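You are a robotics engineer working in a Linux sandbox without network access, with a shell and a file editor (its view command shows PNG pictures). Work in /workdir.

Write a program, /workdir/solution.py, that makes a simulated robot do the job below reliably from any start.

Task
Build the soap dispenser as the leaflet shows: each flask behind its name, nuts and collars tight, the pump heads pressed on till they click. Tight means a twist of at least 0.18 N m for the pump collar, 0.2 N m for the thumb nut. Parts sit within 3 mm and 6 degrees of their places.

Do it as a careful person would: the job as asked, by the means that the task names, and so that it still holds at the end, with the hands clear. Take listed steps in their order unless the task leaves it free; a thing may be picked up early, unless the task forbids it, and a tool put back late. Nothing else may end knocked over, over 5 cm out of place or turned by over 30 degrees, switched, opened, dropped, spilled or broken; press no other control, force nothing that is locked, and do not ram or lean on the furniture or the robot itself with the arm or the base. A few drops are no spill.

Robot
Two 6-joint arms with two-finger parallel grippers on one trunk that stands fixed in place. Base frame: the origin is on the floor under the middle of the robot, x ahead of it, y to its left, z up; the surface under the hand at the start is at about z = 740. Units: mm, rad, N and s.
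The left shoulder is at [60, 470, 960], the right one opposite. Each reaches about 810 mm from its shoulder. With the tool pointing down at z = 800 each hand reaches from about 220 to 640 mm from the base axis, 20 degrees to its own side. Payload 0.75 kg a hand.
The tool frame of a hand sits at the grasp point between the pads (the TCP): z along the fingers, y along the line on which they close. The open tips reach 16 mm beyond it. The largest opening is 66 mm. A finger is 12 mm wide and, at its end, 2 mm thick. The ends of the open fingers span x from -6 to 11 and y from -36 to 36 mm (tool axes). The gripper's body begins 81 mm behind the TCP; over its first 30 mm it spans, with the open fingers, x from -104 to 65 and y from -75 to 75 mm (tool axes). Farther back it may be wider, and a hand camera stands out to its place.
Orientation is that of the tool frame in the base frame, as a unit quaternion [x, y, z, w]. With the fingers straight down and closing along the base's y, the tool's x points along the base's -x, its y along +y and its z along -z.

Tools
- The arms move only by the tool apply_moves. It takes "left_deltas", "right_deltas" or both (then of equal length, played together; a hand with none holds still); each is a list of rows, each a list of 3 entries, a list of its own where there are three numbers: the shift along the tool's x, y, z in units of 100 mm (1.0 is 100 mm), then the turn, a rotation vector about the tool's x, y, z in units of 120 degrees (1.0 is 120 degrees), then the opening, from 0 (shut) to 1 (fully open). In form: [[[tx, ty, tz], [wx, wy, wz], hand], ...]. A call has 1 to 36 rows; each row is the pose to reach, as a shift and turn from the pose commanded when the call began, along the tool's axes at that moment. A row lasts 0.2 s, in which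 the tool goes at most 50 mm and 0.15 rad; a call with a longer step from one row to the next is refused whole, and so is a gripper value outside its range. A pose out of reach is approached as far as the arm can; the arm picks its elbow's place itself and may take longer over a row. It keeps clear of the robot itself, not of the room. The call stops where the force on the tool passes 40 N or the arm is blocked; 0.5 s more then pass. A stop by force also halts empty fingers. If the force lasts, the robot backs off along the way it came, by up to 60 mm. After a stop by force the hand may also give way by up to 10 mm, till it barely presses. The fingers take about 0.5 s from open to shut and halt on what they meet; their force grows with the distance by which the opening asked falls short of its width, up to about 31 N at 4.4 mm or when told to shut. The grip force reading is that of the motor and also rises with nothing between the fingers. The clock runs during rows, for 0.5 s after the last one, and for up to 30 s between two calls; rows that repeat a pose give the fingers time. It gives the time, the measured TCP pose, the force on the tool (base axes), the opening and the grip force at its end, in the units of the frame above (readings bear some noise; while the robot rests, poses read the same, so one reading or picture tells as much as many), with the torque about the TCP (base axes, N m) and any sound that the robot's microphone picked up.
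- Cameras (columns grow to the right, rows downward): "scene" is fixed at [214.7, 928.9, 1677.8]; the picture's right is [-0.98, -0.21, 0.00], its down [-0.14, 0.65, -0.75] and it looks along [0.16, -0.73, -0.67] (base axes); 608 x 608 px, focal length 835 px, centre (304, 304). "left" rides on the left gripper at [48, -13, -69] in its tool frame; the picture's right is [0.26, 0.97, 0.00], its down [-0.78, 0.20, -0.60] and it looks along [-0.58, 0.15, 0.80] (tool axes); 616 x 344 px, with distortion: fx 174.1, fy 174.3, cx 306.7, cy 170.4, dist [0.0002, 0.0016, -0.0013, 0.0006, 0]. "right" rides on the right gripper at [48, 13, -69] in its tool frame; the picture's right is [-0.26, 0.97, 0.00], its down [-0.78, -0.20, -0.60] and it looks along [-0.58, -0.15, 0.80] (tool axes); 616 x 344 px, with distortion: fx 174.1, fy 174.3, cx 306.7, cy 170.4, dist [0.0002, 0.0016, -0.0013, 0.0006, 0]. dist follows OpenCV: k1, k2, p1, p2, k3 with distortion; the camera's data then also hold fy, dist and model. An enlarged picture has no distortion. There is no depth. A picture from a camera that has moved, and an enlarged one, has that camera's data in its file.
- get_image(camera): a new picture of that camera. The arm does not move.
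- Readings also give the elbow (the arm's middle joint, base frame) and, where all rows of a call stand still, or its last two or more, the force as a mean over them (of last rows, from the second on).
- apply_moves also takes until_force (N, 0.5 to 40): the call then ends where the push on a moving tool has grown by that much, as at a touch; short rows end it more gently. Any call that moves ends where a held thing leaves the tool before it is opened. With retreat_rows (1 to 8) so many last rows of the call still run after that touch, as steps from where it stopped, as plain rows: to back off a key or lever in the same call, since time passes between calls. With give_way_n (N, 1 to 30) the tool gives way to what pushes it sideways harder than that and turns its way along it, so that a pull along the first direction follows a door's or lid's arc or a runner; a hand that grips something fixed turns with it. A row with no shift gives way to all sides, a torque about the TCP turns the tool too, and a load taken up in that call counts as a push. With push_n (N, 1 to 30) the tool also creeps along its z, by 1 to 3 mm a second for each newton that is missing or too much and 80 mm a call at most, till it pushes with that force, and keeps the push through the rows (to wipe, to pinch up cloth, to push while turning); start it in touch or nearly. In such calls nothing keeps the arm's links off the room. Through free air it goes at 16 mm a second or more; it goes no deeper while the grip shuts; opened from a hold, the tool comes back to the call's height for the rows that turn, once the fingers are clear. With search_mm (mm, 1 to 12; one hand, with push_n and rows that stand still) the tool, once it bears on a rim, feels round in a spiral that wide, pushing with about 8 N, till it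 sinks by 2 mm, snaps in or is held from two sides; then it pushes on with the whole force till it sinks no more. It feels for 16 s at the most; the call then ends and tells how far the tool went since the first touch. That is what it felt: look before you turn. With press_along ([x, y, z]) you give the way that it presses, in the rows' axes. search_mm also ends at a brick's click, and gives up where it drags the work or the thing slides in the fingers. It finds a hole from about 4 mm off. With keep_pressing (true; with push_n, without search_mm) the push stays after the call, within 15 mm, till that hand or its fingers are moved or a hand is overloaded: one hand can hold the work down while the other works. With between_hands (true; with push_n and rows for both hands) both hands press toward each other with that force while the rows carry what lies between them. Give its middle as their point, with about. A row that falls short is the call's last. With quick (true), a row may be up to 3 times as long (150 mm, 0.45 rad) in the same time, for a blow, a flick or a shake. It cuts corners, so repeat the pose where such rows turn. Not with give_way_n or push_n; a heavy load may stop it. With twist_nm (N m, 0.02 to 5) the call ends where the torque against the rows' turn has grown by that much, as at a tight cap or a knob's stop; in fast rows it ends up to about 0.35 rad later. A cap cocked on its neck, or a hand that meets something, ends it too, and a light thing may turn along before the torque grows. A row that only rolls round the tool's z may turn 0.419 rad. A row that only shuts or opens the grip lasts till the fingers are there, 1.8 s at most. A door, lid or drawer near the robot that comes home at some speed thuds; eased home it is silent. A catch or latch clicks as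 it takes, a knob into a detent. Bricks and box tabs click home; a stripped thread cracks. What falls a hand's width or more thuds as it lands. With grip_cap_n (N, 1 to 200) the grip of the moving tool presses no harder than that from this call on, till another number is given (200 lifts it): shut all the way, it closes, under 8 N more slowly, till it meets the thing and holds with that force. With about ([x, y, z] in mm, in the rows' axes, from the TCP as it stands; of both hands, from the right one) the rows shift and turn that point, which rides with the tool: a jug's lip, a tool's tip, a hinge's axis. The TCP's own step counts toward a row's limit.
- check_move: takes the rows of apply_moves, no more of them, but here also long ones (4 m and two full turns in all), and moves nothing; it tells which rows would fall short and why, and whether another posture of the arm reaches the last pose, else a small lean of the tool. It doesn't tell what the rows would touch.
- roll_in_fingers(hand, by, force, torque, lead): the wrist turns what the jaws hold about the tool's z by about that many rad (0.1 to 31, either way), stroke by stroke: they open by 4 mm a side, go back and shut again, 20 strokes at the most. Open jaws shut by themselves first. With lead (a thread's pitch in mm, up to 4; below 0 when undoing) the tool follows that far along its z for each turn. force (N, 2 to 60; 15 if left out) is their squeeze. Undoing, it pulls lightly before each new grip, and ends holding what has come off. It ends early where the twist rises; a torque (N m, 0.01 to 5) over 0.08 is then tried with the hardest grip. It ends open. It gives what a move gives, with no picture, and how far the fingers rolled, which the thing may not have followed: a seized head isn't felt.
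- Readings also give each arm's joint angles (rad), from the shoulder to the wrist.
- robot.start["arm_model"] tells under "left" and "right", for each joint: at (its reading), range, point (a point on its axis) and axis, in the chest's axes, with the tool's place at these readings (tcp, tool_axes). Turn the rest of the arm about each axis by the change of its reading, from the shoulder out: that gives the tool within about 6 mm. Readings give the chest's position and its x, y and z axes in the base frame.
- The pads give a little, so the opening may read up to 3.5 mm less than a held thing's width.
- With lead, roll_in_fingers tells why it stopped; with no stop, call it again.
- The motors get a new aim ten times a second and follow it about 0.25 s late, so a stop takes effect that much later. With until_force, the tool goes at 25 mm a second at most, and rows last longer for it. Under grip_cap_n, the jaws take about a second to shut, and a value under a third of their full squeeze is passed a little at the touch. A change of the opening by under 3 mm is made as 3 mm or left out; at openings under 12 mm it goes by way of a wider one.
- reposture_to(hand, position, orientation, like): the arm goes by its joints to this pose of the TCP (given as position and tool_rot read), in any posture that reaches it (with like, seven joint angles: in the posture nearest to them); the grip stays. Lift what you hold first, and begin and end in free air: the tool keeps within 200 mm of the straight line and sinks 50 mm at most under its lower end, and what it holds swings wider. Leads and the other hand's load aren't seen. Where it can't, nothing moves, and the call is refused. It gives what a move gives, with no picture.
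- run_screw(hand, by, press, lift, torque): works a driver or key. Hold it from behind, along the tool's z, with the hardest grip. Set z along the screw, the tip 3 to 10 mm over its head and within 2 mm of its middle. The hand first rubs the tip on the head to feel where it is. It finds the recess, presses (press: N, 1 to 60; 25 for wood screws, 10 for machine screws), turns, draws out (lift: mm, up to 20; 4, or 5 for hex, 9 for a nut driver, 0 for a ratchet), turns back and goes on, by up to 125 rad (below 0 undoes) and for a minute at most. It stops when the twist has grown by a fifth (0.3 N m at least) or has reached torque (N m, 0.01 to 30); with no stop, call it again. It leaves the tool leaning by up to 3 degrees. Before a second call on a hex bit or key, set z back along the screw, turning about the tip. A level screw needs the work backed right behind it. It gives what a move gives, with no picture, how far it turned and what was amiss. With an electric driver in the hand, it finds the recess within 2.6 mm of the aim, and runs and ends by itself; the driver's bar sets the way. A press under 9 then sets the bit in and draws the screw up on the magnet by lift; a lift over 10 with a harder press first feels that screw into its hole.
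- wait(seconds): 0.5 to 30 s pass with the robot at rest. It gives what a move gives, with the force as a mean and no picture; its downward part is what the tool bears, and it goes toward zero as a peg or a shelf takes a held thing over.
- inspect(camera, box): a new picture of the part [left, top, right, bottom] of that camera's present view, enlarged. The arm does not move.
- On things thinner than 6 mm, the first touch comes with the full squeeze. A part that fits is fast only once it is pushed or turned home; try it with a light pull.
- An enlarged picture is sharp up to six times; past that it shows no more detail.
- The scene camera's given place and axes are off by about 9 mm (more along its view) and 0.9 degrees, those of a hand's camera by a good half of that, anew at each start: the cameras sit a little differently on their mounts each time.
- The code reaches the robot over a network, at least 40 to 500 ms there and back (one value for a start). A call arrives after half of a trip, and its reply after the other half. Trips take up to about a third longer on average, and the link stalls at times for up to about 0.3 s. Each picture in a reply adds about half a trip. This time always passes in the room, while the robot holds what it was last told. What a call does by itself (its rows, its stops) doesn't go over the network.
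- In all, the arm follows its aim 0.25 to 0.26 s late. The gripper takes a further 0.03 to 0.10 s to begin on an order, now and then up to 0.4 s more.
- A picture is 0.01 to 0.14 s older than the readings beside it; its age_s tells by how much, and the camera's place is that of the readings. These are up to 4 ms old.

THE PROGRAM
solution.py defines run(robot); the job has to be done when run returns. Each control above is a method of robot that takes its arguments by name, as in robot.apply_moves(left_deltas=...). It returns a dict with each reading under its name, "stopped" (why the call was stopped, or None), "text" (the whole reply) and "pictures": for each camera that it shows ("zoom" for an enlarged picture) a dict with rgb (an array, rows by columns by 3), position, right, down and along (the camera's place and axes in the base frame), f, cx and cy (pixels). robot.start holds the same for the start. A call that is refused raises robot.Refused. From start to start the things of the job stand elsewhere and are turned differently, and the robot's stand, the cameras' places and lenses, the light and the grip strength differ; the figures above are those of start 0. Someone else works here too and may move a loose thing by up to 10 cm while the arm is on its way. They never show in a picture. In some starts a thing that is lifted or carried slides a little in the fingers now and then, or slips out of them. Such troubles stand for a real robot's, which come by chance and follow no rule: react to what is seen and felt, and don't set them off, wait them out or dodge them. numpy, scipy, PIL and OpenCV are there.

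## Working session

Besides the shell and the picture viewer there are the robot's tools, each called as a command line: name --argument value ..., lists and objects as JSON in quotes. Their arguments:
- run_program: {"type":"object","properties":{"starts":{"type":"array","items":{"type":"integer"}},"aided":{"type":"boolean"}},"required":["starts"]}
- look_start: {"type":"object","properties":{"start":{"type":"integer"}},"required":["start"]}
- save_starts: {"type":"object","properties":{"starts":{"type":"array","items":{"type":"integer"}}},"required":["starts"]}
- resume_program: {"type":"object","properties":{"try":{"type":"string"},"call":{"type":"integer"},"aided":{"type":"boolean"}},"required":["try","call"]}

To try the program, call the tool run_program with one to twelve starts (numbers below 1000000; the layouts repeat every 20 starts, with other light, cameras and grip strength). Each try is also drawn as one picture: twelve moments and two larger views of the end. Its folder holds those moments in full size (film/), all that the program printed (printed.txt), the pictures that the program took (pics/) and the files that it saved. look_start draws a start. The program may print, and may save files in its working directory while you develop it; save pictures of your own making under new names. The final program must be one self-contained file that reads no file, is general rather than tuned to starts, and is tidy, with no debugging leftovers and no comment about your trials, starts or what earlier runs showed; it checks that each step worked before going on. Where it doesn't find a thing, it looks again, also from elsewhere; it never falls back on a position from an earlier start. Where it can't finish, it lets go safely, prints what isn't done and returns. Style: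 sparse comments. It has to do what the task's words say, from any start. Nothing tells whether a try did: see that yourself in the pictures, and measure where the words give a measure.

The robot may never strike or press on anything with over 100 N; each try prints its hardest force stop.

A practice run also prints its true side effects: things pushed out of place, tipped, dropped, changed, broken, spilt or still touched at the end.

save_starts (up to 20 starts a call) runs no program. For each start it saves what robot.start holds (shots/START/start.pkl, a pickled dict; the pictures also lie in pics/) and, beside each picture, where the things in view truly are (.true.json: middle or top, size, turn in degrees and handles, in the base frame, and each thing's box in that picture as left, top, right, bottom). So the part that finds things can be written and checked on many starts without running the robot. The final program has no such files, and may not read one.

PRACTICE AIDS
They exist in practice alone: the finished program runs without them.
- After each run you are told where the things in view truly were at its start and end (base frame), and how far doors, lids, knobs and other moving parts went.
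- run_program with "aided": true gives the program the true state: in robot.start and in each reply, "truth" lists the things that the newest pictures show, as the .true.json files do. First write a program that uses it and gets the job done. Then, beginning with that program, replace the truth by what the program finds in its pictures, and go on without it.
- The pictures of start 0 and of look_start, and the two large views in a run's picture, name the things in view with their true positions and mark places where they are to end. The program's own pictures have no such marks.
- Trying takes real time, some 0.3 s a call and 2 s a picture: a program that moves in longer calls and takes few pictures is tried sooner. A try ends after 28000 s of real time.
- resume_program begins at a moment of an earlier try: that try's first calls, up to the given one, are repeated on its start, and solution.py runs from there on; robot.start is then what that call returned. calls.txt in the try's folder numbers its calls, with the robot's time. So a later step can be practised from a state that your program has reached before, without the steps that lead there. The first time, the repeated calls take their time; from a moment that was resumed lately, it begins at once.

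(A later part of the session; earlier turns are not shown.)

```bash
cd /workdir && wc -l src/*.py w/dv.py w/mock.py && cat src/10_geom.py src/20_parts.py
```

```text
  219 src/10_geom.py
  176 src/20_parts.py
  149 src/30_vision.py
  276 src/40_arm.py
  236 src/50_scene.py
  131 src/60_plan.py
  315 src/70_work.py
  150 src/80_job.py
   14 src/90_run.py
  117 w/dv.py
   54 w/mock.py
 1837 total
"""Builds the soap dispenser. Lengths are in mm, angles in rad.

Poses are in the stand's frame unless said otherwise: its origin lies on the floor under the middle
pocket, x points from the tray to the flasks, y to the left and z up.
"""
import cv2
import numpy as np
from scipy.spatial import ConvexHull
from scipy.spatial.transform import Rotation

rad, deg, norm, inv = np.radians, np.degrees, np.linalg.norm, np.linalg.inv
UP = np.array([0.0, 0.0, 1.0])


class Trouble(Exception):
    """A step did not work."""


# Poses

def rot(v):
    return Rotation.from_rotvec(v).as_matrix()


def rotvec(R):
    return Rotation.from_matrix(R).as_rotvec()


def rot_y(a):
    c, s = np.cos(a), np.sin(a)
    return np.array([[c, 0, s], [0, 1, 0], [-s, 0, c]])


def rot_z(a):
    c, s = np.cos(a), np.sin(a)
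    return np.array([[c, -s, 0], [s, c, 0], [0, 0, 1]])


def pose(p=(0, 0, 0), R=np.eye(3)):
    T = np.eye(4)
    T[:3, :3], T[:3, 3] = R, p
    return T


def upright(x, y, z, yaw=0.0):
    x, y, z, yaw = np.broadcast_arrays(x, y, z, yaw)
    return twist(np.stack([x, y, z, 0 * yaw, 0 * yaw, yaw], -1))


def raised(T, dz):
    return pose(dz * UP) @ T


def apply(T, P):
    if T.ndim > 2:
        return P @ T[:, :3, :3].transpose(0, 2, 1) + T[:, None, :3, 3]
    return np.asarray(P, float) @ T[:3, :3].T + T[:3, 3]


def twist(x):
    x = np.array(x, float)
    T = np.tile(np.eye(4), x.shape[:-1] + (1, 1))
    T[..., :3, :3], T[..., :3, 3] = rot(x[..., 3:]), x[..., :3]
    return T


def untwist(T):
    return np.r_[T[:3, 3], rotvec(T[:3, :3])]


def about(point, motion):
    return pose(point) @ motion @ pose(-np.asarray(point, float))


def blend(A, B, s):
    turn = rot(s * rotvec(B[:3, :3] @ A[:3, :3].T))
    return pose(A[:3, 3] + s * (B[:3, 3] - A[:3, 3]), turn @ A[:3, :3])


def yaw_of(T):
    return np.arctan2(T[1, 0] - T[0, 1], T[0, 0] + T[1, 1])


def azimuth_of(H):
    return np.arctan2(-H[0, 1], H[1, 1])


def lean_of(T):
    return np.arccos(np.clip(T[2, 2], -1, 1))


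def wrap(a, period=2 * np.pi):
    return (a + period / 2) % period - period / 2


def grid(*axes):
    return np.array(np.meshgrid(*axes, indexing='ij'), float).reshape(len(axes), -1).T


def span(reach, step):
    return np.arange(-int(reach / step), int(reach / step) + 1) * step


# Shapes

class Shape:
    """A rigid thing: convex solids that hide and collide, and the edges that a camera sees."""

    def __init__(self, step):
        self.step = step
        self.solids, self.marks, self.cones = [], [], []

    def spread(self, length):
        n = max(2, int(length / self.step + 0.37))
        return (np.arange(n) + 0.5) / n

    def line(self, a, b):
        a, b = np.asarray(a, float), np.asarray(b, float)
        s = self.spread(norm(b - a))[:, None]
        self.marks.append((a + s * (b - a), np.tile((b - a) / len(s), (len(s), 1)), np.arange(len(s))))

    def frame(self, x0, x1, y0, y1, z, cut=0.0):
        for x in (x0, x1):
            self.line((x, y0 + cut, z), (x, y1 - cut, z))
        for y in (y0, y1):
            self.line((x0 + cut, y, z), (x1 - cut, y, z))

    def ring(self, r, z, x=0.0, y=0.0):
        a = 2 * np.pi * self.spread(max(2 * np.pi * r, 16 * self.step))
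        c, s = r * np.cos(a), r * np.sin(a)
        steps = np.c_[-s, c, 0 * a] * 2 * np.pi / len(a)
        self.marks.append((np.c_[x + c, y + s, z + 0 * a], steps, np.arange(len(a))))

    def solid(self, corners):
        corners = np.asarray(corners, float)
        planes = np.unique(ConvexHull(corners).equations.round(5), axis=0)
        middle = (corners.min(0) + corners.max(0)) / 2
        self.solids.append((corners, planes, middle, norm(corners - middle, axis=1).max()))

    def block(self, x0, x1, y0, y1, z0, z1):
        self.solid(grid((x0, x1), (y0, y1), (z0, z1)))

    def box(self, x0, x1, y0, y1, z0, z1, solid=True):
        if solid:
            self.block(x0, x1, y0, y1, z0, z1)
        self.frame(x0, x1, y0, y1, z0)
        self.frame(x0, x1, y0, y1, z1)
        if z1 - z0 > 9:
            for x, y in grid((x0, x1), (y0, y1)):
                self.line((x, y, z0), (x, y, z1))

    def cone(self, r0, z0, r1, z1, x=0.0, y=0.0, solid=True, outline=True):
        if outline:
            self.cones.append((r0, z0, r1, z1, x, y, self.spread(z1 - z0)))
        if solid:
            a = np.arange(16) * np.pi / 8
            self.solid(np.vstack([np.c_[x + r * np.cos(a), y + r * np.sin(a), z + 0 * a]
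                                  for r, z in ((r0, z0), (r1, z1))]))

    def corners(self):
        return np.vstack([solid[0] for solid in self.solids])

    def edges(self, eye):
        """Edge points, the step along the edge at each, and each point's number on its edge."""
        marks = list(self.marks)
        for r0, z0, r1, z1, x, y, s in self.cones:
            at_eye = r0 + (r1 - r0) * (eye[2] - z0) / (z1 - z0)
            cos = at_eye / max(np.hypot(eye[0] - x, eye[1] - y), 1e-6)
            for side in (-1, 1) if abs(cos) < 0.95 else ():
                a = np.arctan2(eye[1] - y, eye[0] - x) + side * np.arccos(cos)
                p0 = np.array([x + r0 * np.cos(a), y + r0 * np.sin(a), z0])
                d = np.array([x + r1 * np.cos(a), y + r1 * np.sin(a), z1]) - p0
                marks.append((p0 + s[:, None] * d, np.tile(d / len(s), (len(s), 1)), np.arange(len(s))))
        return [np.concatenate(column) for column in zip(*marks)]

    def hides(self, eye, P, grow):
        hidden = np.zeros(len(P), bool)
        D = P - eye
        length = np.einsum('ij,ij->i', D, D)
        for _, planes, middle, radius in self.solids:
            off = np.clip(D @ (middle - eye) / length, 0, 1)[:, None] * D + eye - middle
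            near = np.flatnonzero((np.einsum('ij,ij->i', off, off) < (radius + grow + 1) ** 2) & ~hidden)
            if len(near):
                slope = D[near] @ planes[:, :3].T
                slope[np.abs(slope) < 1e-9] = 1e-9
                t = (grow - planes[:, 3] - planes[:, :3] @ eye) / slope
                hidden[near] = np.where(slope < 0, t, 0).max(1).clip(0) < np.where(slope > 0, t, 1).min(1).clip(None, 1)
        return hidden

    def skin(self, step):
        """Points spread over the solids' faces."""
        points = []
        for corners, *_ in self.solids:
            for a, b, c in corners[ConvexHull(corners).simplices]:
                n = int(max(norm(b - a), norm(c - a), norm(c - b)) / step * 2) + 2
                uv = grid(*[np.linspace(0, 1, n)] * 2)
                points.append(a + uv[uv.sum(1) < 1.001] @ [b - a, c - a])
        points = np.vstack([self.corners()] + points)
        return points[np.unique(np.round(points / step), axis=0, return_index=True)[1]]


class Group:
    """Several shapes, each with its pose, seen as one."""

    def __init__(self, members):
        self.members = [(shape, T, inv(T)) for shape, T in members]

    def edges(self, eye):
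        marks = []
        for shape, T, back in self.members:
            P, D, number = shape.edges(apply(back, eye))
            marks.append((apply(T, P), D @ T[:3, :3].T, number))
        return [np.concatenate(column) for column in zip(*marks)]

    def hides(self, eye, P, grow):
        hidden = np.zeros(len(P), bool)
        for shape, _, back in self.members:
            hidden[~hidden] = shape.hides(apply(back, eye), apply(back, P[~hidden]), grow)
        return hidden


TABLE_TOP, BOARD_TOP, PLATE_TOP, CRADLE_TOP = 740.0, 752.0, 764.0, 799.3
POST_TOP, STUD_TOP, NECK_TOP, INSERT_SEAT = 854.1, 872.1, 878.0, 777.9
BOARD_NEAR, BOARD_FAR, BOARD_SIDE = -240.3, 77.8, 338.8
POCKETS, STUDS, TRAY_X = (60.0, 0.0, -60.0), (110.1, -110.1), -59.05
FLASKS = ('shampoo flask', 'body wash flask', 'lotion flask')
YOKE_REST = upright(-205.3, 0, 764)
RACK_PLACES = [upright(34.9, y, 755.6) for y in (-190.3, -245.4, -300.4)]


def floor_at(x, y):
    return np.where((x > BOARD_NEAR) & (x < BOARD_FAR) & (np.abs(y) < BOARD_SIDE), BOARD_TOP, TABLE_TOP)


def on_plate(T):
    return -90 < T[0, 3] < 39 and abs(T[1, 3]) < 125


def board_shape():
    s = Shape(4.0)
    s.box(BOARD_NEAR, BOARD_FAR, -BOARD_SIDE, BOARD_SIDE, TABLE_TOP, BOARD_TOP)
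    return s


def blocks_shape():
    s = Shape(2.0)
    for y in (-85, 85):
        s.block(-229, -181.5, y - 5, y + 5, BOARD_TOP, PLATE_TOP)
    return s


def base_shape():
    s = Shape(2.0)
    s.box(-89.4, 38.4, -124.1, 124.1, BOARD_TOP, PLATE_TOP)
    for rail in ((-86.05, -81.3, -49.75, 49.75), (-36.8, -32.2, -49.75, 49.75),
                 (-80.0, -38.2, 86.3, 90.9), (-80.0, -38.2, -90.9, -86.3)):
        s.box(*rail, PLATE_TOP, 768.3)
    s.box(-26.5, 26.5, -89.9, 89.9, PLATE_TOP, CRADLE_TOP, solid=False)
    for m in (-1, 1):
        s.block(m * 23.05, m * 26.5, -89.9, 89.9, PLATE_TOP, CRADLE_TOP)
        s.block(-26.5, 26.5, m * 23.05, m * 36.95, PLATE_TOP, CRADLE_TOP)
        s.block(-26.5, 26.5, m * 83.05, m * 89.9, PLATE_TOP, CRADLE_TOP)
    for y in POCKETS:
        for z in (PLATE_TOP, CRADLE_TOP):
            s.frame(-23.05, 23.05, y - 23.05, y + 23.05, z)
    for y in STUDS:
        s.cone(5.97, PLATE_TOP, 5.97, POST_TOP, 0, y)
        s.cone(2.97, POST_TOP, 2.97, STUD_TOP - 1.2, 0, y)
        for r, z in ((5.97, PLATE_TOP), (5.97, POST_TOP), (2.0, STUD_TOP)):
            s.ring(r, z, 0, y)
    return s


def rack_shape():
    s = Shape(2.0)
    s.box(17.2, 52.7, -330.15, -160.5, 850.8, 855.4)
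    for y in (-330.15, -168.0):
        s.box(17.2, 52.7, y, y + 7.5, BOARD_TOP, 850.8)
    return s


def yoke_shape():
    s = Shape(1.5)
    s.box(-20.7, 20.7, -122.8, 122.8, 0, 5)
    for y in POCKETS:
        s.ring(13.3, 5, 0, y)
    for y in STUDS:
        s.ring(3.9, 5, 0, y)
    return s


def knurled_shape(radius, rim, bore, height, chamfer):
    s = Shape(0.8)
    s.cone(radius, 1, radius, height - chamfer)
    s.cone(rim, 0, rim, height, outline=False)
    for r, z in ((rim, height), (bore, height), (radius, 0.5)):
        s.ring(r, z)
    return s


def head_shape():
    s = Shape(0.8)
    for cone in ((9.3, 0, 9.3, 12.9), (12.44, 12.9, 12.44, 19.8), (12.44, 19.8, 11.04, 22)):
        s.cone(*cone)
    for r, z in ((9.3, 0), (12.44, 12.9), (11.04, 22)):
        s.ring(r, z)
    s.box(-33.35, -10, -3.16, 3.16, 14.5, 20.6)
    return s


def insert_shape():
    s = Shape(1.0)
    for cone in ((2.87, 0, 2.87, 63.4), (2.87, 63.4, 7.87, 70.6), (7.87, 70.6, 7.87, 99.6),
                 (6.95, 101.7, 6.95, 118.9), (3.35, 119.6, 3.35, 130.3)):
        s.cone(*cone)
    s.cone(11.3, 99.6, 11.3, 101.7, outline=False)
    for r, z in ((11.3, 99.6), (11.3, 101.7), (6.95, 101.7), (6.5, 119.6), (2.66, 131)):
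        s.ring(r, z)
    return s


def flask_shape():
    s = Shape(1.5)
    s.solid(np.r_[grid((-21.8, 21.8), (-19, 19), (0, 88.5)), grid((-19, 19), (-21.8, 21.8), (0, 88.5))])
    for x, y in grid((-18.8, 18.8), (-18.8, 18.8)):
        s.cone(3, 3, 3, 85.5, x, y, solid=False)
    s.frame(-21.1, 21.1, -21.1, 21.1, 0.7, 3)
    s.frame(-20.9, 20.9, -20.9, 20.9, 88.5, 3)
    s.cone(12, 92, 12, 114)
    s.ring(11.45, 114)
    s.ring(9.84, 114)
    for side in range(4):
        label = grid([21.82], (-17.6, 17.6), (44.5, 78.8))[[0, 1, 3, 2]] @ rot_z(side * np.pi / 2)
        for k in range(4):
            s.line(label[k], label[k - 1])
    return s


def tray_shape():
    s = Shape(1.5)
    s.block(-20.6, 20.6, -84.7, 84.7, 1.1, 17.3)
    for z in (1.1, 17.3):
        s.frame(-20.6, 20.6, -84.7, 84.7, z, 3)
    for x, y in grid((-17.6, 17.6), (-81.7, 81.7)):
        s.cone(3, 2, 3, 15.4, x, y, solid=False)
    return s


def finger_shape(side):
    """The shut finger on one side, in the hand's frame: the tool's, but centred on the tips."""
    def inner(x, z):
        return np.array([x, side * 0.1 * (16 - z), z])

    def outer(x, y, z):
        return np.array([x, side * y, z])

    s = Shape(0.8)
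    front, back, tip = inner(5.74, 16), inner(-4.3, 16), outer(5.74, 1.68, 16)
    heel, knuckle, palm, window = inner(-28.6, -52), outer(16.24, 24.9, -37), inner(16.5, -39), inner(-0.5, -1.7)
    s.solid([front, back, tip, heel, knuckle, palm, outer(-4.3, 1.68, 16), outer(-28.6, 24.9, -52),
             inner(10, -60), outer(10, 26, -60)])
    root = (17, -39), (22, -50), (22, -58), (16, -68), (16, -85), (-25, -85), (-28, -55)
    s.solid([inner(x, z) for x, z in root] + [outer(x, 27, z) for x, z in root])
    for a, b, part in ((front, back, 1), (back, heel, 0.92), (tip, knuckle, 0.9), (front, palm, 0.9),
                       (window, inner(-18.6, -52), 1), (window, inner(6.04, -35), 1)):
        s.line(a, a + part * (b - a))
    return s


def palm_shape():
    s = Shape(1.0)
    s.block(-28, 26, -76, 76, -104, -80)
    s.block(-32, 26, -26, 26, -215, -104)
    s.block(-107, -32, -24, 24, -135, -92)
    s.solid([(x, y, z) for x, z in ((38, -75), (52, -63), (64, -78), (52, -90), (24, -92)) for y in (-23, 23)])
    return s


BOARD, BLOCKS, BASE, RACK = board_shape(), blocks_shape(), base_shape(), rack_shape()
SHAPES = {'tray': tray_shape(), 'flask': flask_shape(), 'yoke': yoke_shape(), 'head': head_shape(),
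          'insert': insert_shape(), 'nut': knurled_shape(13.17, 12.68, 3.23, 13, 1),
          'collar': knurled_shape(16.7, 15.86, 7.46, 16, 2)}
LEAFLET_SKIN = grid(np.arange(125, 240, 3), span(300, 3), [1010])
BASE_SKIN, BOARD_SKIN = BASE.skin(3.0), np.vstack([RACK.skin(3.0), BLOCKS.skin(3.0), LEAFLET_SKIN])
FINGERS = {side: finger_shape(side) for side in (-1, 1)}
FINGER_SKINS = {side: finger.skin(3.5) for side, finger in FINGERS.items()}
PALM_SKIN = palm_shape().skin(8.0)


def fingers(width):
    return Group([(finger, pose((0, side * width / 2, 0))) for side, finger in FINGERS.items()])


def hand_skin(width):
    return np.vstack([skin + (0, side * width / 2, 0) for side, skin in FINGER_SKINS.items()] + [PALM_SKIN])
```

```bash
cd /workdir && cat src/40_arm.py
```

```text
# Arms

UPPER_ARM, ELBOW_OFFSET, FOREARM, TOOL = 300.0, 59.55, 300.0, 199.75
LOW_LIMITS = np.array([-2.9, -1.6, 0.5, -2.8, 0.22, -2.9])
HIGH_LIMITS = np.array([2.9, 1.16, 2.7, 2.8, 2.1, 2.9])
STIFFNESS = 1000 * np.array([100, 220, 230, 50, 85, 15])
HAND_IN_TOOL = twist([2.7, -0.1, 0.5, 0, rad(-0.35), 0])
FULL_WIDTH = 66.0
PIVOT = (0, 0, 800)


def aim(point, azimuth, tilt, anchor=(0, 0, 0)):
    """The hand with anchor at point, its fingers tilted from straight down toward azimuth."""
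    return pose(point, rot_z(azimuth) @ rot_y(np.pi - tilt)) @ pose(-np.asarray(anchor, float))


class Chain:
    """An arm's kinematics in the robot's base frame."""

    def __init__(self, side):
        self.sign = 1 if side == 'right' else -1
        self.shoulder = np.array([60.0, -470.0 * self.sign, 960.0])

    def forward(self, q):
        R = rot_z(self.sign * q[0]) @ rot_y(q[1])
        wrist = self.shoulder + R @ (ELBOW_OFFSET, 0, UPPER_ARM) + R @ rot_y(q[2]) @ (0, 0, FOREARM)
        R = R @ rot_y(q[2]) @ rot_z(self.sign * q[3]) @ rot_y(q[4]) @ rot_z(self.sign * q[5])
        return pose(wrist + TOOL * R[:, 2], R)

    def inverse(self, T):
        """The joints for one pose or many; a pose out of reach gives a straight elbow."""
        x, y, z = np.moveaxis(T[..., :3, 3] - TOOL * T[..., :3, 2] - self.shoulder, -1, 0)
        upper, slant = np.hypot(UPPER_ARM, ELBOW_OFFSET), np.arctan2(ELBOW_OFFSET, UPPER_ARM)
        bend = np.arccos(np.clip((x * x + y * y + z * z - upper ** 2 - FOREARM ** 2) / (2 * upper * FOREARM), -1, 1))
        waist = np.arctan2(y, x)
        lift = np.arctan2(np.hypot(x, y), z) - np.arctan2(FOREARM * np.sin(bend), upper + FOREARM * np.cos(bend))
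        forearm = Rotation.from_euler('ZY', np.stack([waist, lift + bend], -1)).as_matrix()
        M = np.swapaxes(forearm, -1, -2) @ T[..., :3, :3]
        return np.stack([self.sign * waist, lift - slant, bend + slant,
                         self.sign * np.arctan2(M[..., 1, 2], M[..., 0, 2]), np.arccos(M[..., 2, 2].clip(-1, 1)),
                         self.sign * np.arctan2(M[..., 2, 1], -M[..., 2, 0])], -1)


class Calibration:
    """Kalman filter for where the hand truly is, given the joint readings.

    Its state: the board's pose, lasting joint offsets, joint errors that hold only nearby, and the
    board's shift and turn under the stand, which may slide on it.
    """
    NEARBY = rad([0.08, 0.1, 0.1, 0.25, 0.25, 0.25])

    def __init__(self, chain, board):
        self.chain, self.start, self.last = chain, inv(board), np.zeros(6)
        self.state = np.zeros(21)
        self.cov = np.diag(np.r_[40, 40, 3, rad([0.4, 0.4, 6, 1.5, 1.5, 1.5, 2.5, 2.5, 2.5]), self.NEARBY, 0, 0, 0] ** 2)

    @staticmethod
    def board(state):
        return pose((*state[18:20], 0), rot_z(state[20]))

    def base(self, state):
        return self.board(state) @ about(PIVOT, twist(state[:6])) @ self.start

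    def hand(self, q, state=None):
        state = self.state if state is None else state
        return self.base(state) @ self.chain.forward(q + state[6:12] + state[12:18]) @ HAND_IN_TOOL

    def joints(self, H):
        tool = inv(self.base(self.state)) @ H @ inv(HAND_IN_TOOL)
        return self.chain.inverse(tool) - self.state[6:12] - self.state[12:18]

    def loosen(self, shift):
        """Allows for the stand having slid by about that much, and the board by less."""
        k = [18, 19, 20, 0, 1, 5]
        self.cov[k, k] += (shift / np.array([1, 1, 120, 3, 3, 900])) ** 2

    @property
    def loose(self):
        return self.cov[18, 18] + self.cov[19, 19] > 2.5

    def adopt(self, other):
        """Takes over what the other arm knows of the stand's sliding."""
        self.state[18:] = other.state[18:]
        self.loosen(1.5)

    def slopes(self, q, state, H, on_stand):
        """How far the hand lies from H, and how that changes with the state."""
        free, back = np.r_[np.ones(18), np.full(3, on_stand)], inv(H)
        state = np.where(free, state, self.state)
        miss = untwist(back @ self.hand(q, state))
        return miss, np.array([untwist(back @ self.hand(q, state + d)) - miss for d in 1e-5 * np.diag(free)]).T / 1e-5

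    def carried(self, q):
        """The state and its covariance after a move to q."""
        moved = np.abs(q - self.last).max()
        kept = 0.9 * np.exp(-moved / 0.5) if moved else 1.0
        fade, renewed = np.ones(21), np.zeros(21)
        fade[12:18], renewed[12:18] = kept, (1 - kept ** 2) * self.NEARBY ** 2
        return self.state * fade, self.cov * np.outer(fade, fade) + np.diag(renewed)

    def spread(self, q, on_stand):
        """The covariance of the hand's pose against the stand or the board, in the hand's frame."""
        J = self.slopes(q, self.state, self.hand(q), on_stand)[1]
        return J @ self.carried(q)[1] @ J.T

    def update(self, q, H, cov, on_stand):
        """Takes in a hand pose seen against the stand or the board."""
        before, P = self.carried(q)
        state = before
        for _ in range(3):
            miss, J = self.slopes(q, state, H, on_stand)
            gain = P @ J.T @ inv(J @ P @ J.T + cov)
            state = before - gain @ (miss + J @ (before - state))
        kept = np.eye(21) - gain @ J
        self.state, self.cov, self.last = state, kept @ P @ kept.T + gain @ cov @ gain.T, q.copy()


class Arm:
    """One arm. held is the thing in its fingers and load that thing's pose in the hand's frame."""

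    def __init__(self, robot, side):
        self.robot, self.side, self.chain = robot, side, Chain(side)
        self.clicked = False
        self.note(robot.start)
        self.command, self.opening = self.q.copy(), FULL_WIDTH
        self.held = self.load = None
        self.calibration = Calibration(self.chain, pose((520, 40, 0)))
        self.size = np.array(robot.start['pictures'][side]['rgb'].shape[1::-1], float)
        self.lens = self.picture()
        self.mount = inv(self.chain.forward(self.q) @ HAND_IN_TOOL) @ self.lens.read

    def note(self, reply):
        self.reply = reply
        T = pose(reply[self.side + '_position'], Rotation.from_quat(reply[self.side + '_tool_rot']).as_matrix())
        self.q = self.chain.inverse(T)
        self.width, self.push = reply[self.side + '_grip_width'], reply[self.side + '_ft_force'][2]
        heard = ' '.join(line for line in reply['text'].split('\n') if line.startswith('heard'))
        self.clicked |= 'snap' in heard or 'click' in heard

    @property
    def hand(self):
        return self.calibration.hand(self.q)

    @property
    def camera(self):
        return self.hand @ self.mount

    def play(self, path, openings=None, **options):
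        """Runs a row for each set of joints, or several for a long step; False if a twist ended it."""
        poses, grips = [self.chain.forward(self.command)], []
        for q, self.opening in zip(path, openings or [self.opening] * len(path)):
            last, T = poses[-1], self.chain.forward(q)
            step = untwist(inv(last) @ T)
            n = int(max(norm(step[:3]) / 49, norm(step[3:]) / 0.147)) + 1
            poses += [blend(last, T, (k + 1) / n) for k in range(n)]
            grips += [float(self.opening / FULL_WIDTH)] * n
        for k in range(0, len(grips), 36):
            steps = [untwist(inv(poses[k]) @ T) for T in poses[k + 1:k + 37]]
            rows = [[(s[:3] / 100).tolist(), (s[3:] / rad(120)).tolist(), grip] for s, grip in zip(steps, grips[k:])]
            self.note(self.robot.apply_moves(**{self.side + '_deltas': rows}, **options))
            if self.reply['stopped'] or 'out of reach' in self.reply['text']:
                self.command = self.q.copy()
                if 'torque grew' in self.reply['text']:
                    return False
                raise Trouble(f'the {self.side} arm was stopped: {self.reply["stopped"] or "out of reach"}')
        self.command = np.array(path[-1])
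        return True

    def lead(self, q, heading):
        """What to command beyond q against friction and sag, for joints heading one way or the other."""
        wrist = apply(self.chain.forward(q), (0, 0, -TOOL))
        load = norm((wrist - self.chain.shoulder)[:2]) / 560
        return rad(heading * (0.22, 0.15 + 0.4 * load, 0.25, 0.05, 0.1, 0.35) - np.array([0, load - 0.45, -0.15, 0, 0.4, 0]))

    def rows(self, waypoints, speed=40.0, turn=0.12):
        """Commands that lead through the joint waypoints with at most this shift and turn a row."""
        fine = np.vstack([np.linspace(a, b, 12)[1:] for a, b in zip([self.q, *waypoints], waypoints)])
        fine = np.vstack([self.q, fine])
        poses = [self.chain.forward(q) for q in fine]
        steps = np.array([untwist(inv(a) @ b) for a, b in zip(poses, poses[1:])])
        time = np.r_[0, np.cumsum(np.maximum(norm(steps[:, :3], axis=1) / speed, norm(steps[:, 3:], axis=1) / turn))]
        path = np.array([np.interp(np.linspace(0, time[-1], int(time[-1]) + 2), time, joint) for joint in fine.T]).T
        heading, rows = np.zeros(6), []
        for before, q in zip(path, path[1:]):
            heading = np.clip(heading + (q - before) / rad(0.25), -1, 1)
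            rows.append(q + self.lead(q, heading))
        return rows

    def move(self, waypoints, speed=40.0, turn=0.12, trust=0.25):
        """Goes through free air. The robot's commanded pose strays from ours, as the miss at the end shows."""
        self.play(self.rows(waypoints, speed, turn))
        miss = (self.chain.forward(self.q) - self.chain.forward(waypoints[-1]))[:3, 3]
        self.command = self.chain.inverse(pose(trust * miss.clip(-8, 8)) @ self.chain.forward(self.command))

    def joints(self, H):
        """The joints for a hand pose, which is drawn toward the shoulder where it is out of reach."""
        shoulder = apply(self.calibration.base(self.calibration.state), self.chain.shoulder)
        back = (shoulder - apply(H, (0, 0, -TOOL))) * (1, 1, 0)
        for step in range(0, 300, 3):
            q = self.calibration.joints(pose(step * back / norm(back)) @ H)
            if q[2] >= LOW_LIMITS[2]:
                break
        return q.clip(LOW_LIMITS, HIGH_LIMITS)

    def line(self, A, B):
        """Joint waypoints from just after hand pose A straight to B."""
        n = int(norm((B - A)[:3, 3]) / 25) + 1
        return [self.joints(blend(A, B, (k + 1) / n)) for k in range(n)]

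    def arc(self, H, axis, angle, drift=np.zeros(3)):
        """Joint waypoints that swing hand pose H round an upright axis, which drifts meanwhile."""
        parts = np.linspace(0, 1, int(abs(angle) / 0.1) + 2)[1:]
        return [self.joints(about(axis, upright(*(s * drift), s * angle)) @ H) for s in parts]

    def nudge(self, *motions):
        """Moves the command by each motion in turn; the arm follows such small steps most truly."""
        base, T = self.calibration.base(self.calibration.state), self.chain.forward(self.command)
        self.play([self.chain.inverse(inv(base) @ motion @ base @ T) for motion in motions])

    def shift(self, offset):
        self.nudge(pose(offset))

    def turn_to(self, H, point, down=0.0):
        """Turns the hand about the upright through a point of its frame until it heads like H."""
        for _ in range(5):
            miss = rotvec(H[:3, :3] @ self.hand[:3, :3].T)[2]
            if abs(miss) < rad(0.3):
                break
            self.nudge(about(apply(self.hand, point), upright(0, 0, -down, miss)))

    def strain(self, point, force):
        """How far the joints' command has to lead them to push with this force at a point of the hand."""
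        moved = np.array([apply(self.calibration.hand(self.q + d), point) for d in 1e-5 * np.eye(6)])
        return (moved - apply(self.hand, point)) / 1e-5 @ force / STIFFNESS

    def outward(self):
        """The level direction from the shoulder to the hand."""
        d = (self.hand[:3, 3] - apply(self.calibration.base(self.calibration.state), self.chain.shoulder)) * (1, 1, 0)
        return d / norm(d)

    def lower(self, point, goal, least, rim=0.0):
        """Lowers a point of the hand's frame toward the goal until it bears on something; gives its height.

        It ends at the height least at the latest, and goes slowly where it may meet a rim.
        """
        error, idle = apply(self.hand, point) - goal, 0.0
        for _ in range(60):
            height = error[2]
            if height < least or idle > 4 and (height < 2 or self.push > 4.6) or idle > 24 or self.push > 16:
                break
            down = np.clip(0.45 * (height - rim), 2.2, 12) if height > rim - 8 else np.clip(0.5 * height, 2.2, 7)
            self.shift(np.r_[-0.65 * error[:2], -down])
            error = apply(self.hand, point) - goal
            idle = idle + down if height - error[2] < 0.2 * down else 0.0
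        return error[2]

    def relax(self):
        """Commands the pose that the arm is in, so that it presses on nothing."""
        self.play([self.q + self.lead(self.q, np.array([0, 0.5, 0, 0, 0, 0]))])

    def grip(self, opening):
        self.play([self.command], [opening])

    def picture(self, points=None, margin=8.0):
        """The whole view, or the part of it that shows the points."""
        low, high = np.zeros(2), self.size
        if points is not None:
            X = apply(inv(self.camera), points)
            uv, pad = self.lens.project(X), margin * self.lens.f / X[:, 2:].clip(40)
            a, b = np.clip((uv - pad).min(0), low, high), np.clip((uv + pad).max(0), low, high)
            size = high * np.clip(((b - a) / high).max(), 1 / 6, 1)
            low = np.clip((a + b - size) / 2, 0, high - size)
            high = low + size
        return View(self.robot.inspect(camera=self.side, box=[int(v) for v in np.r_[low, high]])['pictures']['zoom'])
```

```bash
cd /workdir && cat src/50_scene.py
```

```text
# Seeing the board

FINE = (2.5, 1.5, 1.0, 0.6, 0.4)
COARSE = (6, 5, 4, 3, 2) + FINE
SCATTER = np.random.default_rng(0).normal(size=(600, 6))

# Ranges of lightness, red over green and green over blue, as logarithms relative to the board.
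TONES = {'shampoo flask': ((-1.6, -0.7, 0.25), (0.4, -0.15, 1.3)),
         'body wash flask': ((-1.6, 0.33, 0.35), (0.4, 0.9, 1.5)),
         'lotion flask': ((-0.45, 0.02, -0.03), (1.2, 0.2, 0.18)),
         'nut': ((-1.0, 0.0, 0.14), (1.5, 0.45, 1.3)),
         'tray': ((-2.0, -0.03, -0.12), (-0.2, 0.2, 0.1)),
         'head': ((-2.0, -0.06, -0.12), (-0.12, 0.2, 0.1)),
         'yoke': ((-0.4, -0.02, -0.12), (1.5, 0.2, 0.1)),
         'collar': ((-1.0, -0.08, -0.15), (1.5, 0.18, 0.14)),
         'insert': ((-0.6, -0.05, -0.08), (1.5, 0.22, 0.2))}
PERIODS = {'tray': np.pi, 'yoke': np.pi, 'flask': np.pi / 2, 'head': 2 * np.pi}


class Fixture:
    """The stand, or something fixed to the board."""

    def __init__(self, shape):
        self.shape, self.T, self.placed, self.landmark = shape, np.eye(4), shape is BASE, True


class Thing:
    """A part of the kit. T is None while it is held or not found; a landmark sits at a known place."""

    def __init__(self, kind, name=None, T=None):
        self.kind, self.name, self.T = kind, name or kind, T
        self.placed, self.landmark, self.origin = False, T is not None, T
        self.shape, self.period = SHAPES[kind], PERIODS.get(kind)
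        self.skin = self.shape.skin(3.0)
        self.middle, self.top = self.skin[:, 2].mean() * UP, self.skin[:, 2].max() * UP
        self.radius = norm(self.skin[:, :2], axis=1).max()
        self.core = np.random.default_rng(0).choice(self.middle + 0.7 * (self.skin - self.middle), 40, replace=False)

    def settle(self, T, height):
        """Stands the thing upright under where its top was seen."""
        self.T = upright(*apply(T, self.top)[:2], height, yaw_of(T))

    def likeness(self, tones, view, candidates):
        """The share of the thing that has its colour, at each pose in the camera's frame."""
        low, high = TONES[self.name]
        like = np.all((tones > low) & (tones < high), axis=2)
        uv = view.project(apply(candidates, self.core))
        ok = view.inside(uv, 0)
        u, v = np.moveaxis(np.where(ok[..., None], uv + 0.5, 0).astype(int), 2, 0)
        return (like[v, u] & ok).mean(1)


class Relief:
    """The height of what stands at each place."""
    CELL, CORNER, SIZE = 1.5, np.array([-420.0, -540.0]), (440, 720)

    def __init__(self, skins):
        points = np.vstack(skins)
        tops = np.zeros(self.SIZE, np.float32)
        np.maximum.at(tops, self.cells(points), points[:, 2])
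        self.tops = {0: cv2.morphologyEx(tops, cv2.MORPH_CLOSE, np.ones((5, 5), np.uint8))}

    def cells(self, points):
        index = np.round((points[..., :2] - self.CORNER) / self.CELL).astype(int)
        return tuple(index[..., k].clip(0, self.SIZE[k] - 1) for k in (0, 1))

    def height(self, points, margin):
        """The highest top within margin of each point."""
        if margin not in self.tops:
            size = 2 * round(margin / self.CELL) + 1
            self.tops[margin] = cv2.dilate(self.tops[0], cv2.getStructuringElement(cv2.MORPH_ELLIPSE, (size, size)))
        return self.tops[margin][self.cells(points)]


def calibrate_mount(arm, view):
    """Finds where the camera sits on the hand from the fingers in its picture."""
    shape, T = fingers(arm.width), inv(arm.mount)
    candidates = T @ twist(grid(*[span(11, 1.5)] * 3, [0], [0], [0]))
    T = candidates[rate(view, shape, T, [], candidates, 1.5).argmax()]
    return fit([view], shape, T, [], np.eye(4), [5, 5, 5, 0.02, 0.02, 0.02], (4, 3) + FINE)


def best_fit(views, shape, T, others, frame, spread, enough=0.82):
    """Fits from T and from the likeliest poses round it, until one fit finds enough edges."""
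    spread = spread if np.ndim(spread) == 2 else np.diag(np.square(spread))
    best = fit(views, shape, T, others, frame, spread, FINE)
    if best.share < enough:
        candidates = frame @ twist(SCATTER @ np.linalg.cholesky(spread).T) @ inv(frame) @ T
        score = sum(rate(view, shape, T, others, candidates, 1.3 if view.f < 260 else 2.5) for view in views)
        for C in candidates[np.argsort(-score)[:3]]:
            best = max(best, fit(views, shape, C, others, frame, spread, FINE[1:], T), key=lambda seen: seen.share)
    return best


def search(views, shape, T, others, offsets, tries, reaches):
    """Fits from the likeliest of many poses far round T."""
    candidates = T @ twist(offsets)
    score, fits = rate(views[0], shape, T, others, candidates, 2.5), []
    for _ in range(tries):
        C = candidates[score.argmax()]
        fits.append(fit(views, shape, C, others, np.eye(4), [25, 25, 25, 0.07, 0.07, 0.07], reaches))
        score[norm(candidates[:, :3, 3] - C[:3, 3], axis=1) < 2.5 * reaches[0]] = -1
    return max(fits, key=lambda seen: seen.share)


class Scene:
    def __init__(self):
        self.stand, self.rack, self.board = Fixture(BASE), Fixture(RACK), Fixture(BOARD)
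        self.things = [Thing('tray'), *[Thing('flask', name) for name in FLASKS], Thing('yoke', T=YOKE_REST),
                       *[Thing('insert', T=T) for T in RACK_PLACES],
                       *[Thing(kind) for kind in 2 * ['nut'] + 3 * ['head'] + 3 * ['collar']]]

    def standing(self, but=()):
        return [thing for thing in self.things if thing.T is not None and thing not in but]

    def loose(self, name):
        return [thing for thing in self.things if thing.name == name and not thing.placed]

    def relief(self, but=()):
        fixed = [BASE_SKIN, apply(self.board.T, BOARD_SKIN)]
        return Relief(fixed + [apply(thing.T, thing.skin) for thing in self.standing(but)])

    def landmarks(self):
        return [self.stand, self.rack, self.board] + [thing for thing in self.things if thing.landmark]

    def blockers(self, arm, sought):
        """What may hide the sought things from the arm's camera."""
        to_camera, hand = inv(arm.camera), inv(arm.mount)
        others = [(fingers(arm.width), hand, 1.0)]
        if arm.held and arm.held not in sought:
            others.append((arm.held.shape, hand @ arm.load, 1.0))
        return others + [(other.shape, to_camera @ other.T, -0.25 if other.landmark else 0.5)
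                         for other in [self.stand, self.rack] + self.standing() if other not in sought]

    @staticmethod
    def noise(arm, seen):
        """The covariance of a sighting, in the hand's frame."""
        R, p = arm.mount[:3, :3], arm.mount[:3, 3]
        to_hand = np.block([[R, np.cross(p, R.T).T], [np.zeros((3, 3)), R]])
        return to_hand @ (4 * seen.cov + np.diag([0.15] * 3 + [0.001] * 3) ** 2) @ to_hand.T

    def take_in(self, arm, seen, on_stand=True):
        """Refines the calibration; where that shifts the board, what lies on it goes along."""
        calibration = arm.calibration
        calibration.update(arm.q, inv(arm.mount @ seen.T), self.noise(arm, seen), on_stand)
        motion = calibration.board(calibration.state) @ inv(self.board.T)
        for thing in [self.board, self.rack] + [thing for thing in self.standing() if not on_plate(thing.T)]:
            thing.T = motion @ thing.T

    def locate(self, arm, views):
        """Searches the pictures for the board with the stand, wherever it is."""
        marks = self.landmarks()
        offsets = grid(span(140, 7), span(160, 7), [0], [0], [0], span(rad(16), rad(4)))
        group = Group([(mark.shape, mark.T) for mark in marks])
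        return search(views, group, inv(arm.camera), self.blockers(arm, marks), offsets, 6, COARSE)

    def sight(self, arm, views, marks):
        """Fits landmarks near where they are expected and, if that works, refines the calibration."""
        group, on_stand = Group([(mark.shape, mark.T) for mark in marks]), self.stand in marks
        T, others = inv(arm.camera), self.blockers(arm, marks)
        spread = 2 * arm.calibration.spread(arm.q, on_stand) + np.diag([0.7, 0.7, 0.7, 0.002, 0.002, 0.002]) ** 2
        seen = best_fit(views, group, T, others, inv(arm.mount), spread)
        seen = fit(views, group, seen.T, others, np.eye(4), [4, 4, 4, 0.015, 0.015, 0.015], FINE[-2:], T)
        if on_stand and arm.calibration.loose and seen.share < 0.72 and seen.count > 40:
            offsets = grid(span(30, 3), span(30, 3), [0], [0], [0], span(rad(8), rad(2)))
            afar = search(views, group, T, others, offsets, 2, COARSE[3:])
            level = lean_of(arm.camera @ afar.T) < 0.025 and abs(apply(arm.camera @ afar.T, PIVOT)[2] - PIVOT[2]) < 4
            if level and afar.share > max(seen.share + 0.08, 0.65) and afar.count > 120:
                arm.calibration.loosen(10)
                self.take_in(arm, afar)
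                return True
        miss = untwist(arm.mount @ seen.T @ arm.hand)
        if miss @ inv(spread + self.noise(arm, seen)) @ miss < 16:
            good = seen.count > 80 and seen.share > 0.62 or seen.count > 35 and seen.share > 0.8
        else:
            good = seen.count > 150 and seen.share > 0.82
        if good:
            self.take_in(arm, seen, on_stand)
        return good

    def sight_each(self, arm, views):
        """Sights the board and then the stand; tells whether the stand was found."""
        arm.calibration.loosen(0.3)
        self.sight(arm, views, [mark for mark in self.landmarks() if not mark.placed])
        return self.sight(arm, views, [mark for mark in self.landmarks() if mark.placed])

    def match(self, arm, views, thing, T, frame, spread):
        """Fits a thing near T. All poses, the fit's too, are in the stand's frame."""
        to_camera, others = inv(arm.camera), self.blockers(arm, [thing])
        seen = best_fit(views, thing.shape, to_camera @ T, others, to_camera @ frame, spread, 0.88)
        seen.T = arm.camera @ seen.T
        return seen

    def match_resting(self, arm, views, thing, T, shift=3.0, height=1.2, lean=0.004):
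        turn = 0.15 if thing.kind == 'head' else 0.7 * shift / thing.radius if thing.period else 0.001
        return self.match(arm, views, thing, T, pose(T[:3, 3]), [shift, shift, height, lean, lean, turn])

    def visible(self, arm, view, points):
        X = apply(inv(arm.camera), points)
        shown = view.inside(view.project(X)) & (X[:, 2] > 30)
        shown[shown] = ~fingers(arm.width).hides(arm.mount[:3, 3], apply(arm.mount, X[shown]), 1.0)
        return shown

    def tones(self, arm, view):
        board = apply(self.board.T, grid(np.arange(-235, 70, 10), span(330, 10), [BOARD_TOP]))
        uv = view.project(apply(inv(arm.camera), board[self.visible(arm, view, board)])).astype(int)
        level = np.log(view.tone - 37)
        level -= np.median(level[uv[:, 1], uv[:, 0]] if len(uv) > 20 else level.reshape(-1, 3), axis=0)
        return np.dstack([level.mean(2), level[..., 0] - level[..., 1], level[..., 1] - level[..., 2]])

    def candidates(self, arm, views, thing):
        """The likeliest poses of the thing among the free places that the first view shows."""
        view, to_camera, tones = views[0], inv(arm.camera), self.tones(arm, views[0])
        step = 3.0 if thing.radius < 20 else 4.0
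        spots = grid(np.arange(-280, 120, step), span(420, step))
        spots = apply(self.board.T, np.c_[spots, floor_at(*spots.T)])
        spots = spots[self.visible(arm, view, spots + thing.middle)]
        spots = spots[self.relief([thing]).height(spots, 6) < BOARD_TOP]
        found = []
        for yaw in np.arange(0, thing.period, 7 / thing.radius) if thing.period else [0.0]:
            poses = upright(*spots.T, yaw)
            like = thing.likeness(tones, view, to_camera @ poses)
            poses, like = poses[like > 0.45], like[like > 0.45]
            cells = np.unique(np.round(poses[:, :2, 3] / 90), axis=0, return_inverse=True)[1].ravel()
            for cell in np.unique(cells):
                here = np.flatnonzero(cells == cell)
                C = to_camera @ poses[here]
                score = rate(view, thing.shape, C[len(C) // 2], [], C, 1.3, 90) + 0.1 * like[here]
                found += [(score[k], poses[here[k]]) for k in np.argsort(-score)[:12]]
        distinct = []
        for _, T in sorted(found, key=lambda entry: -entry[0]):
            if len(distinct) < 4 and all(np.abs(apply(T, thing.core) - apply(U, thing.core)).max() > 9 for U in distinct):
                distinct.append(T)
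        return distinct
```

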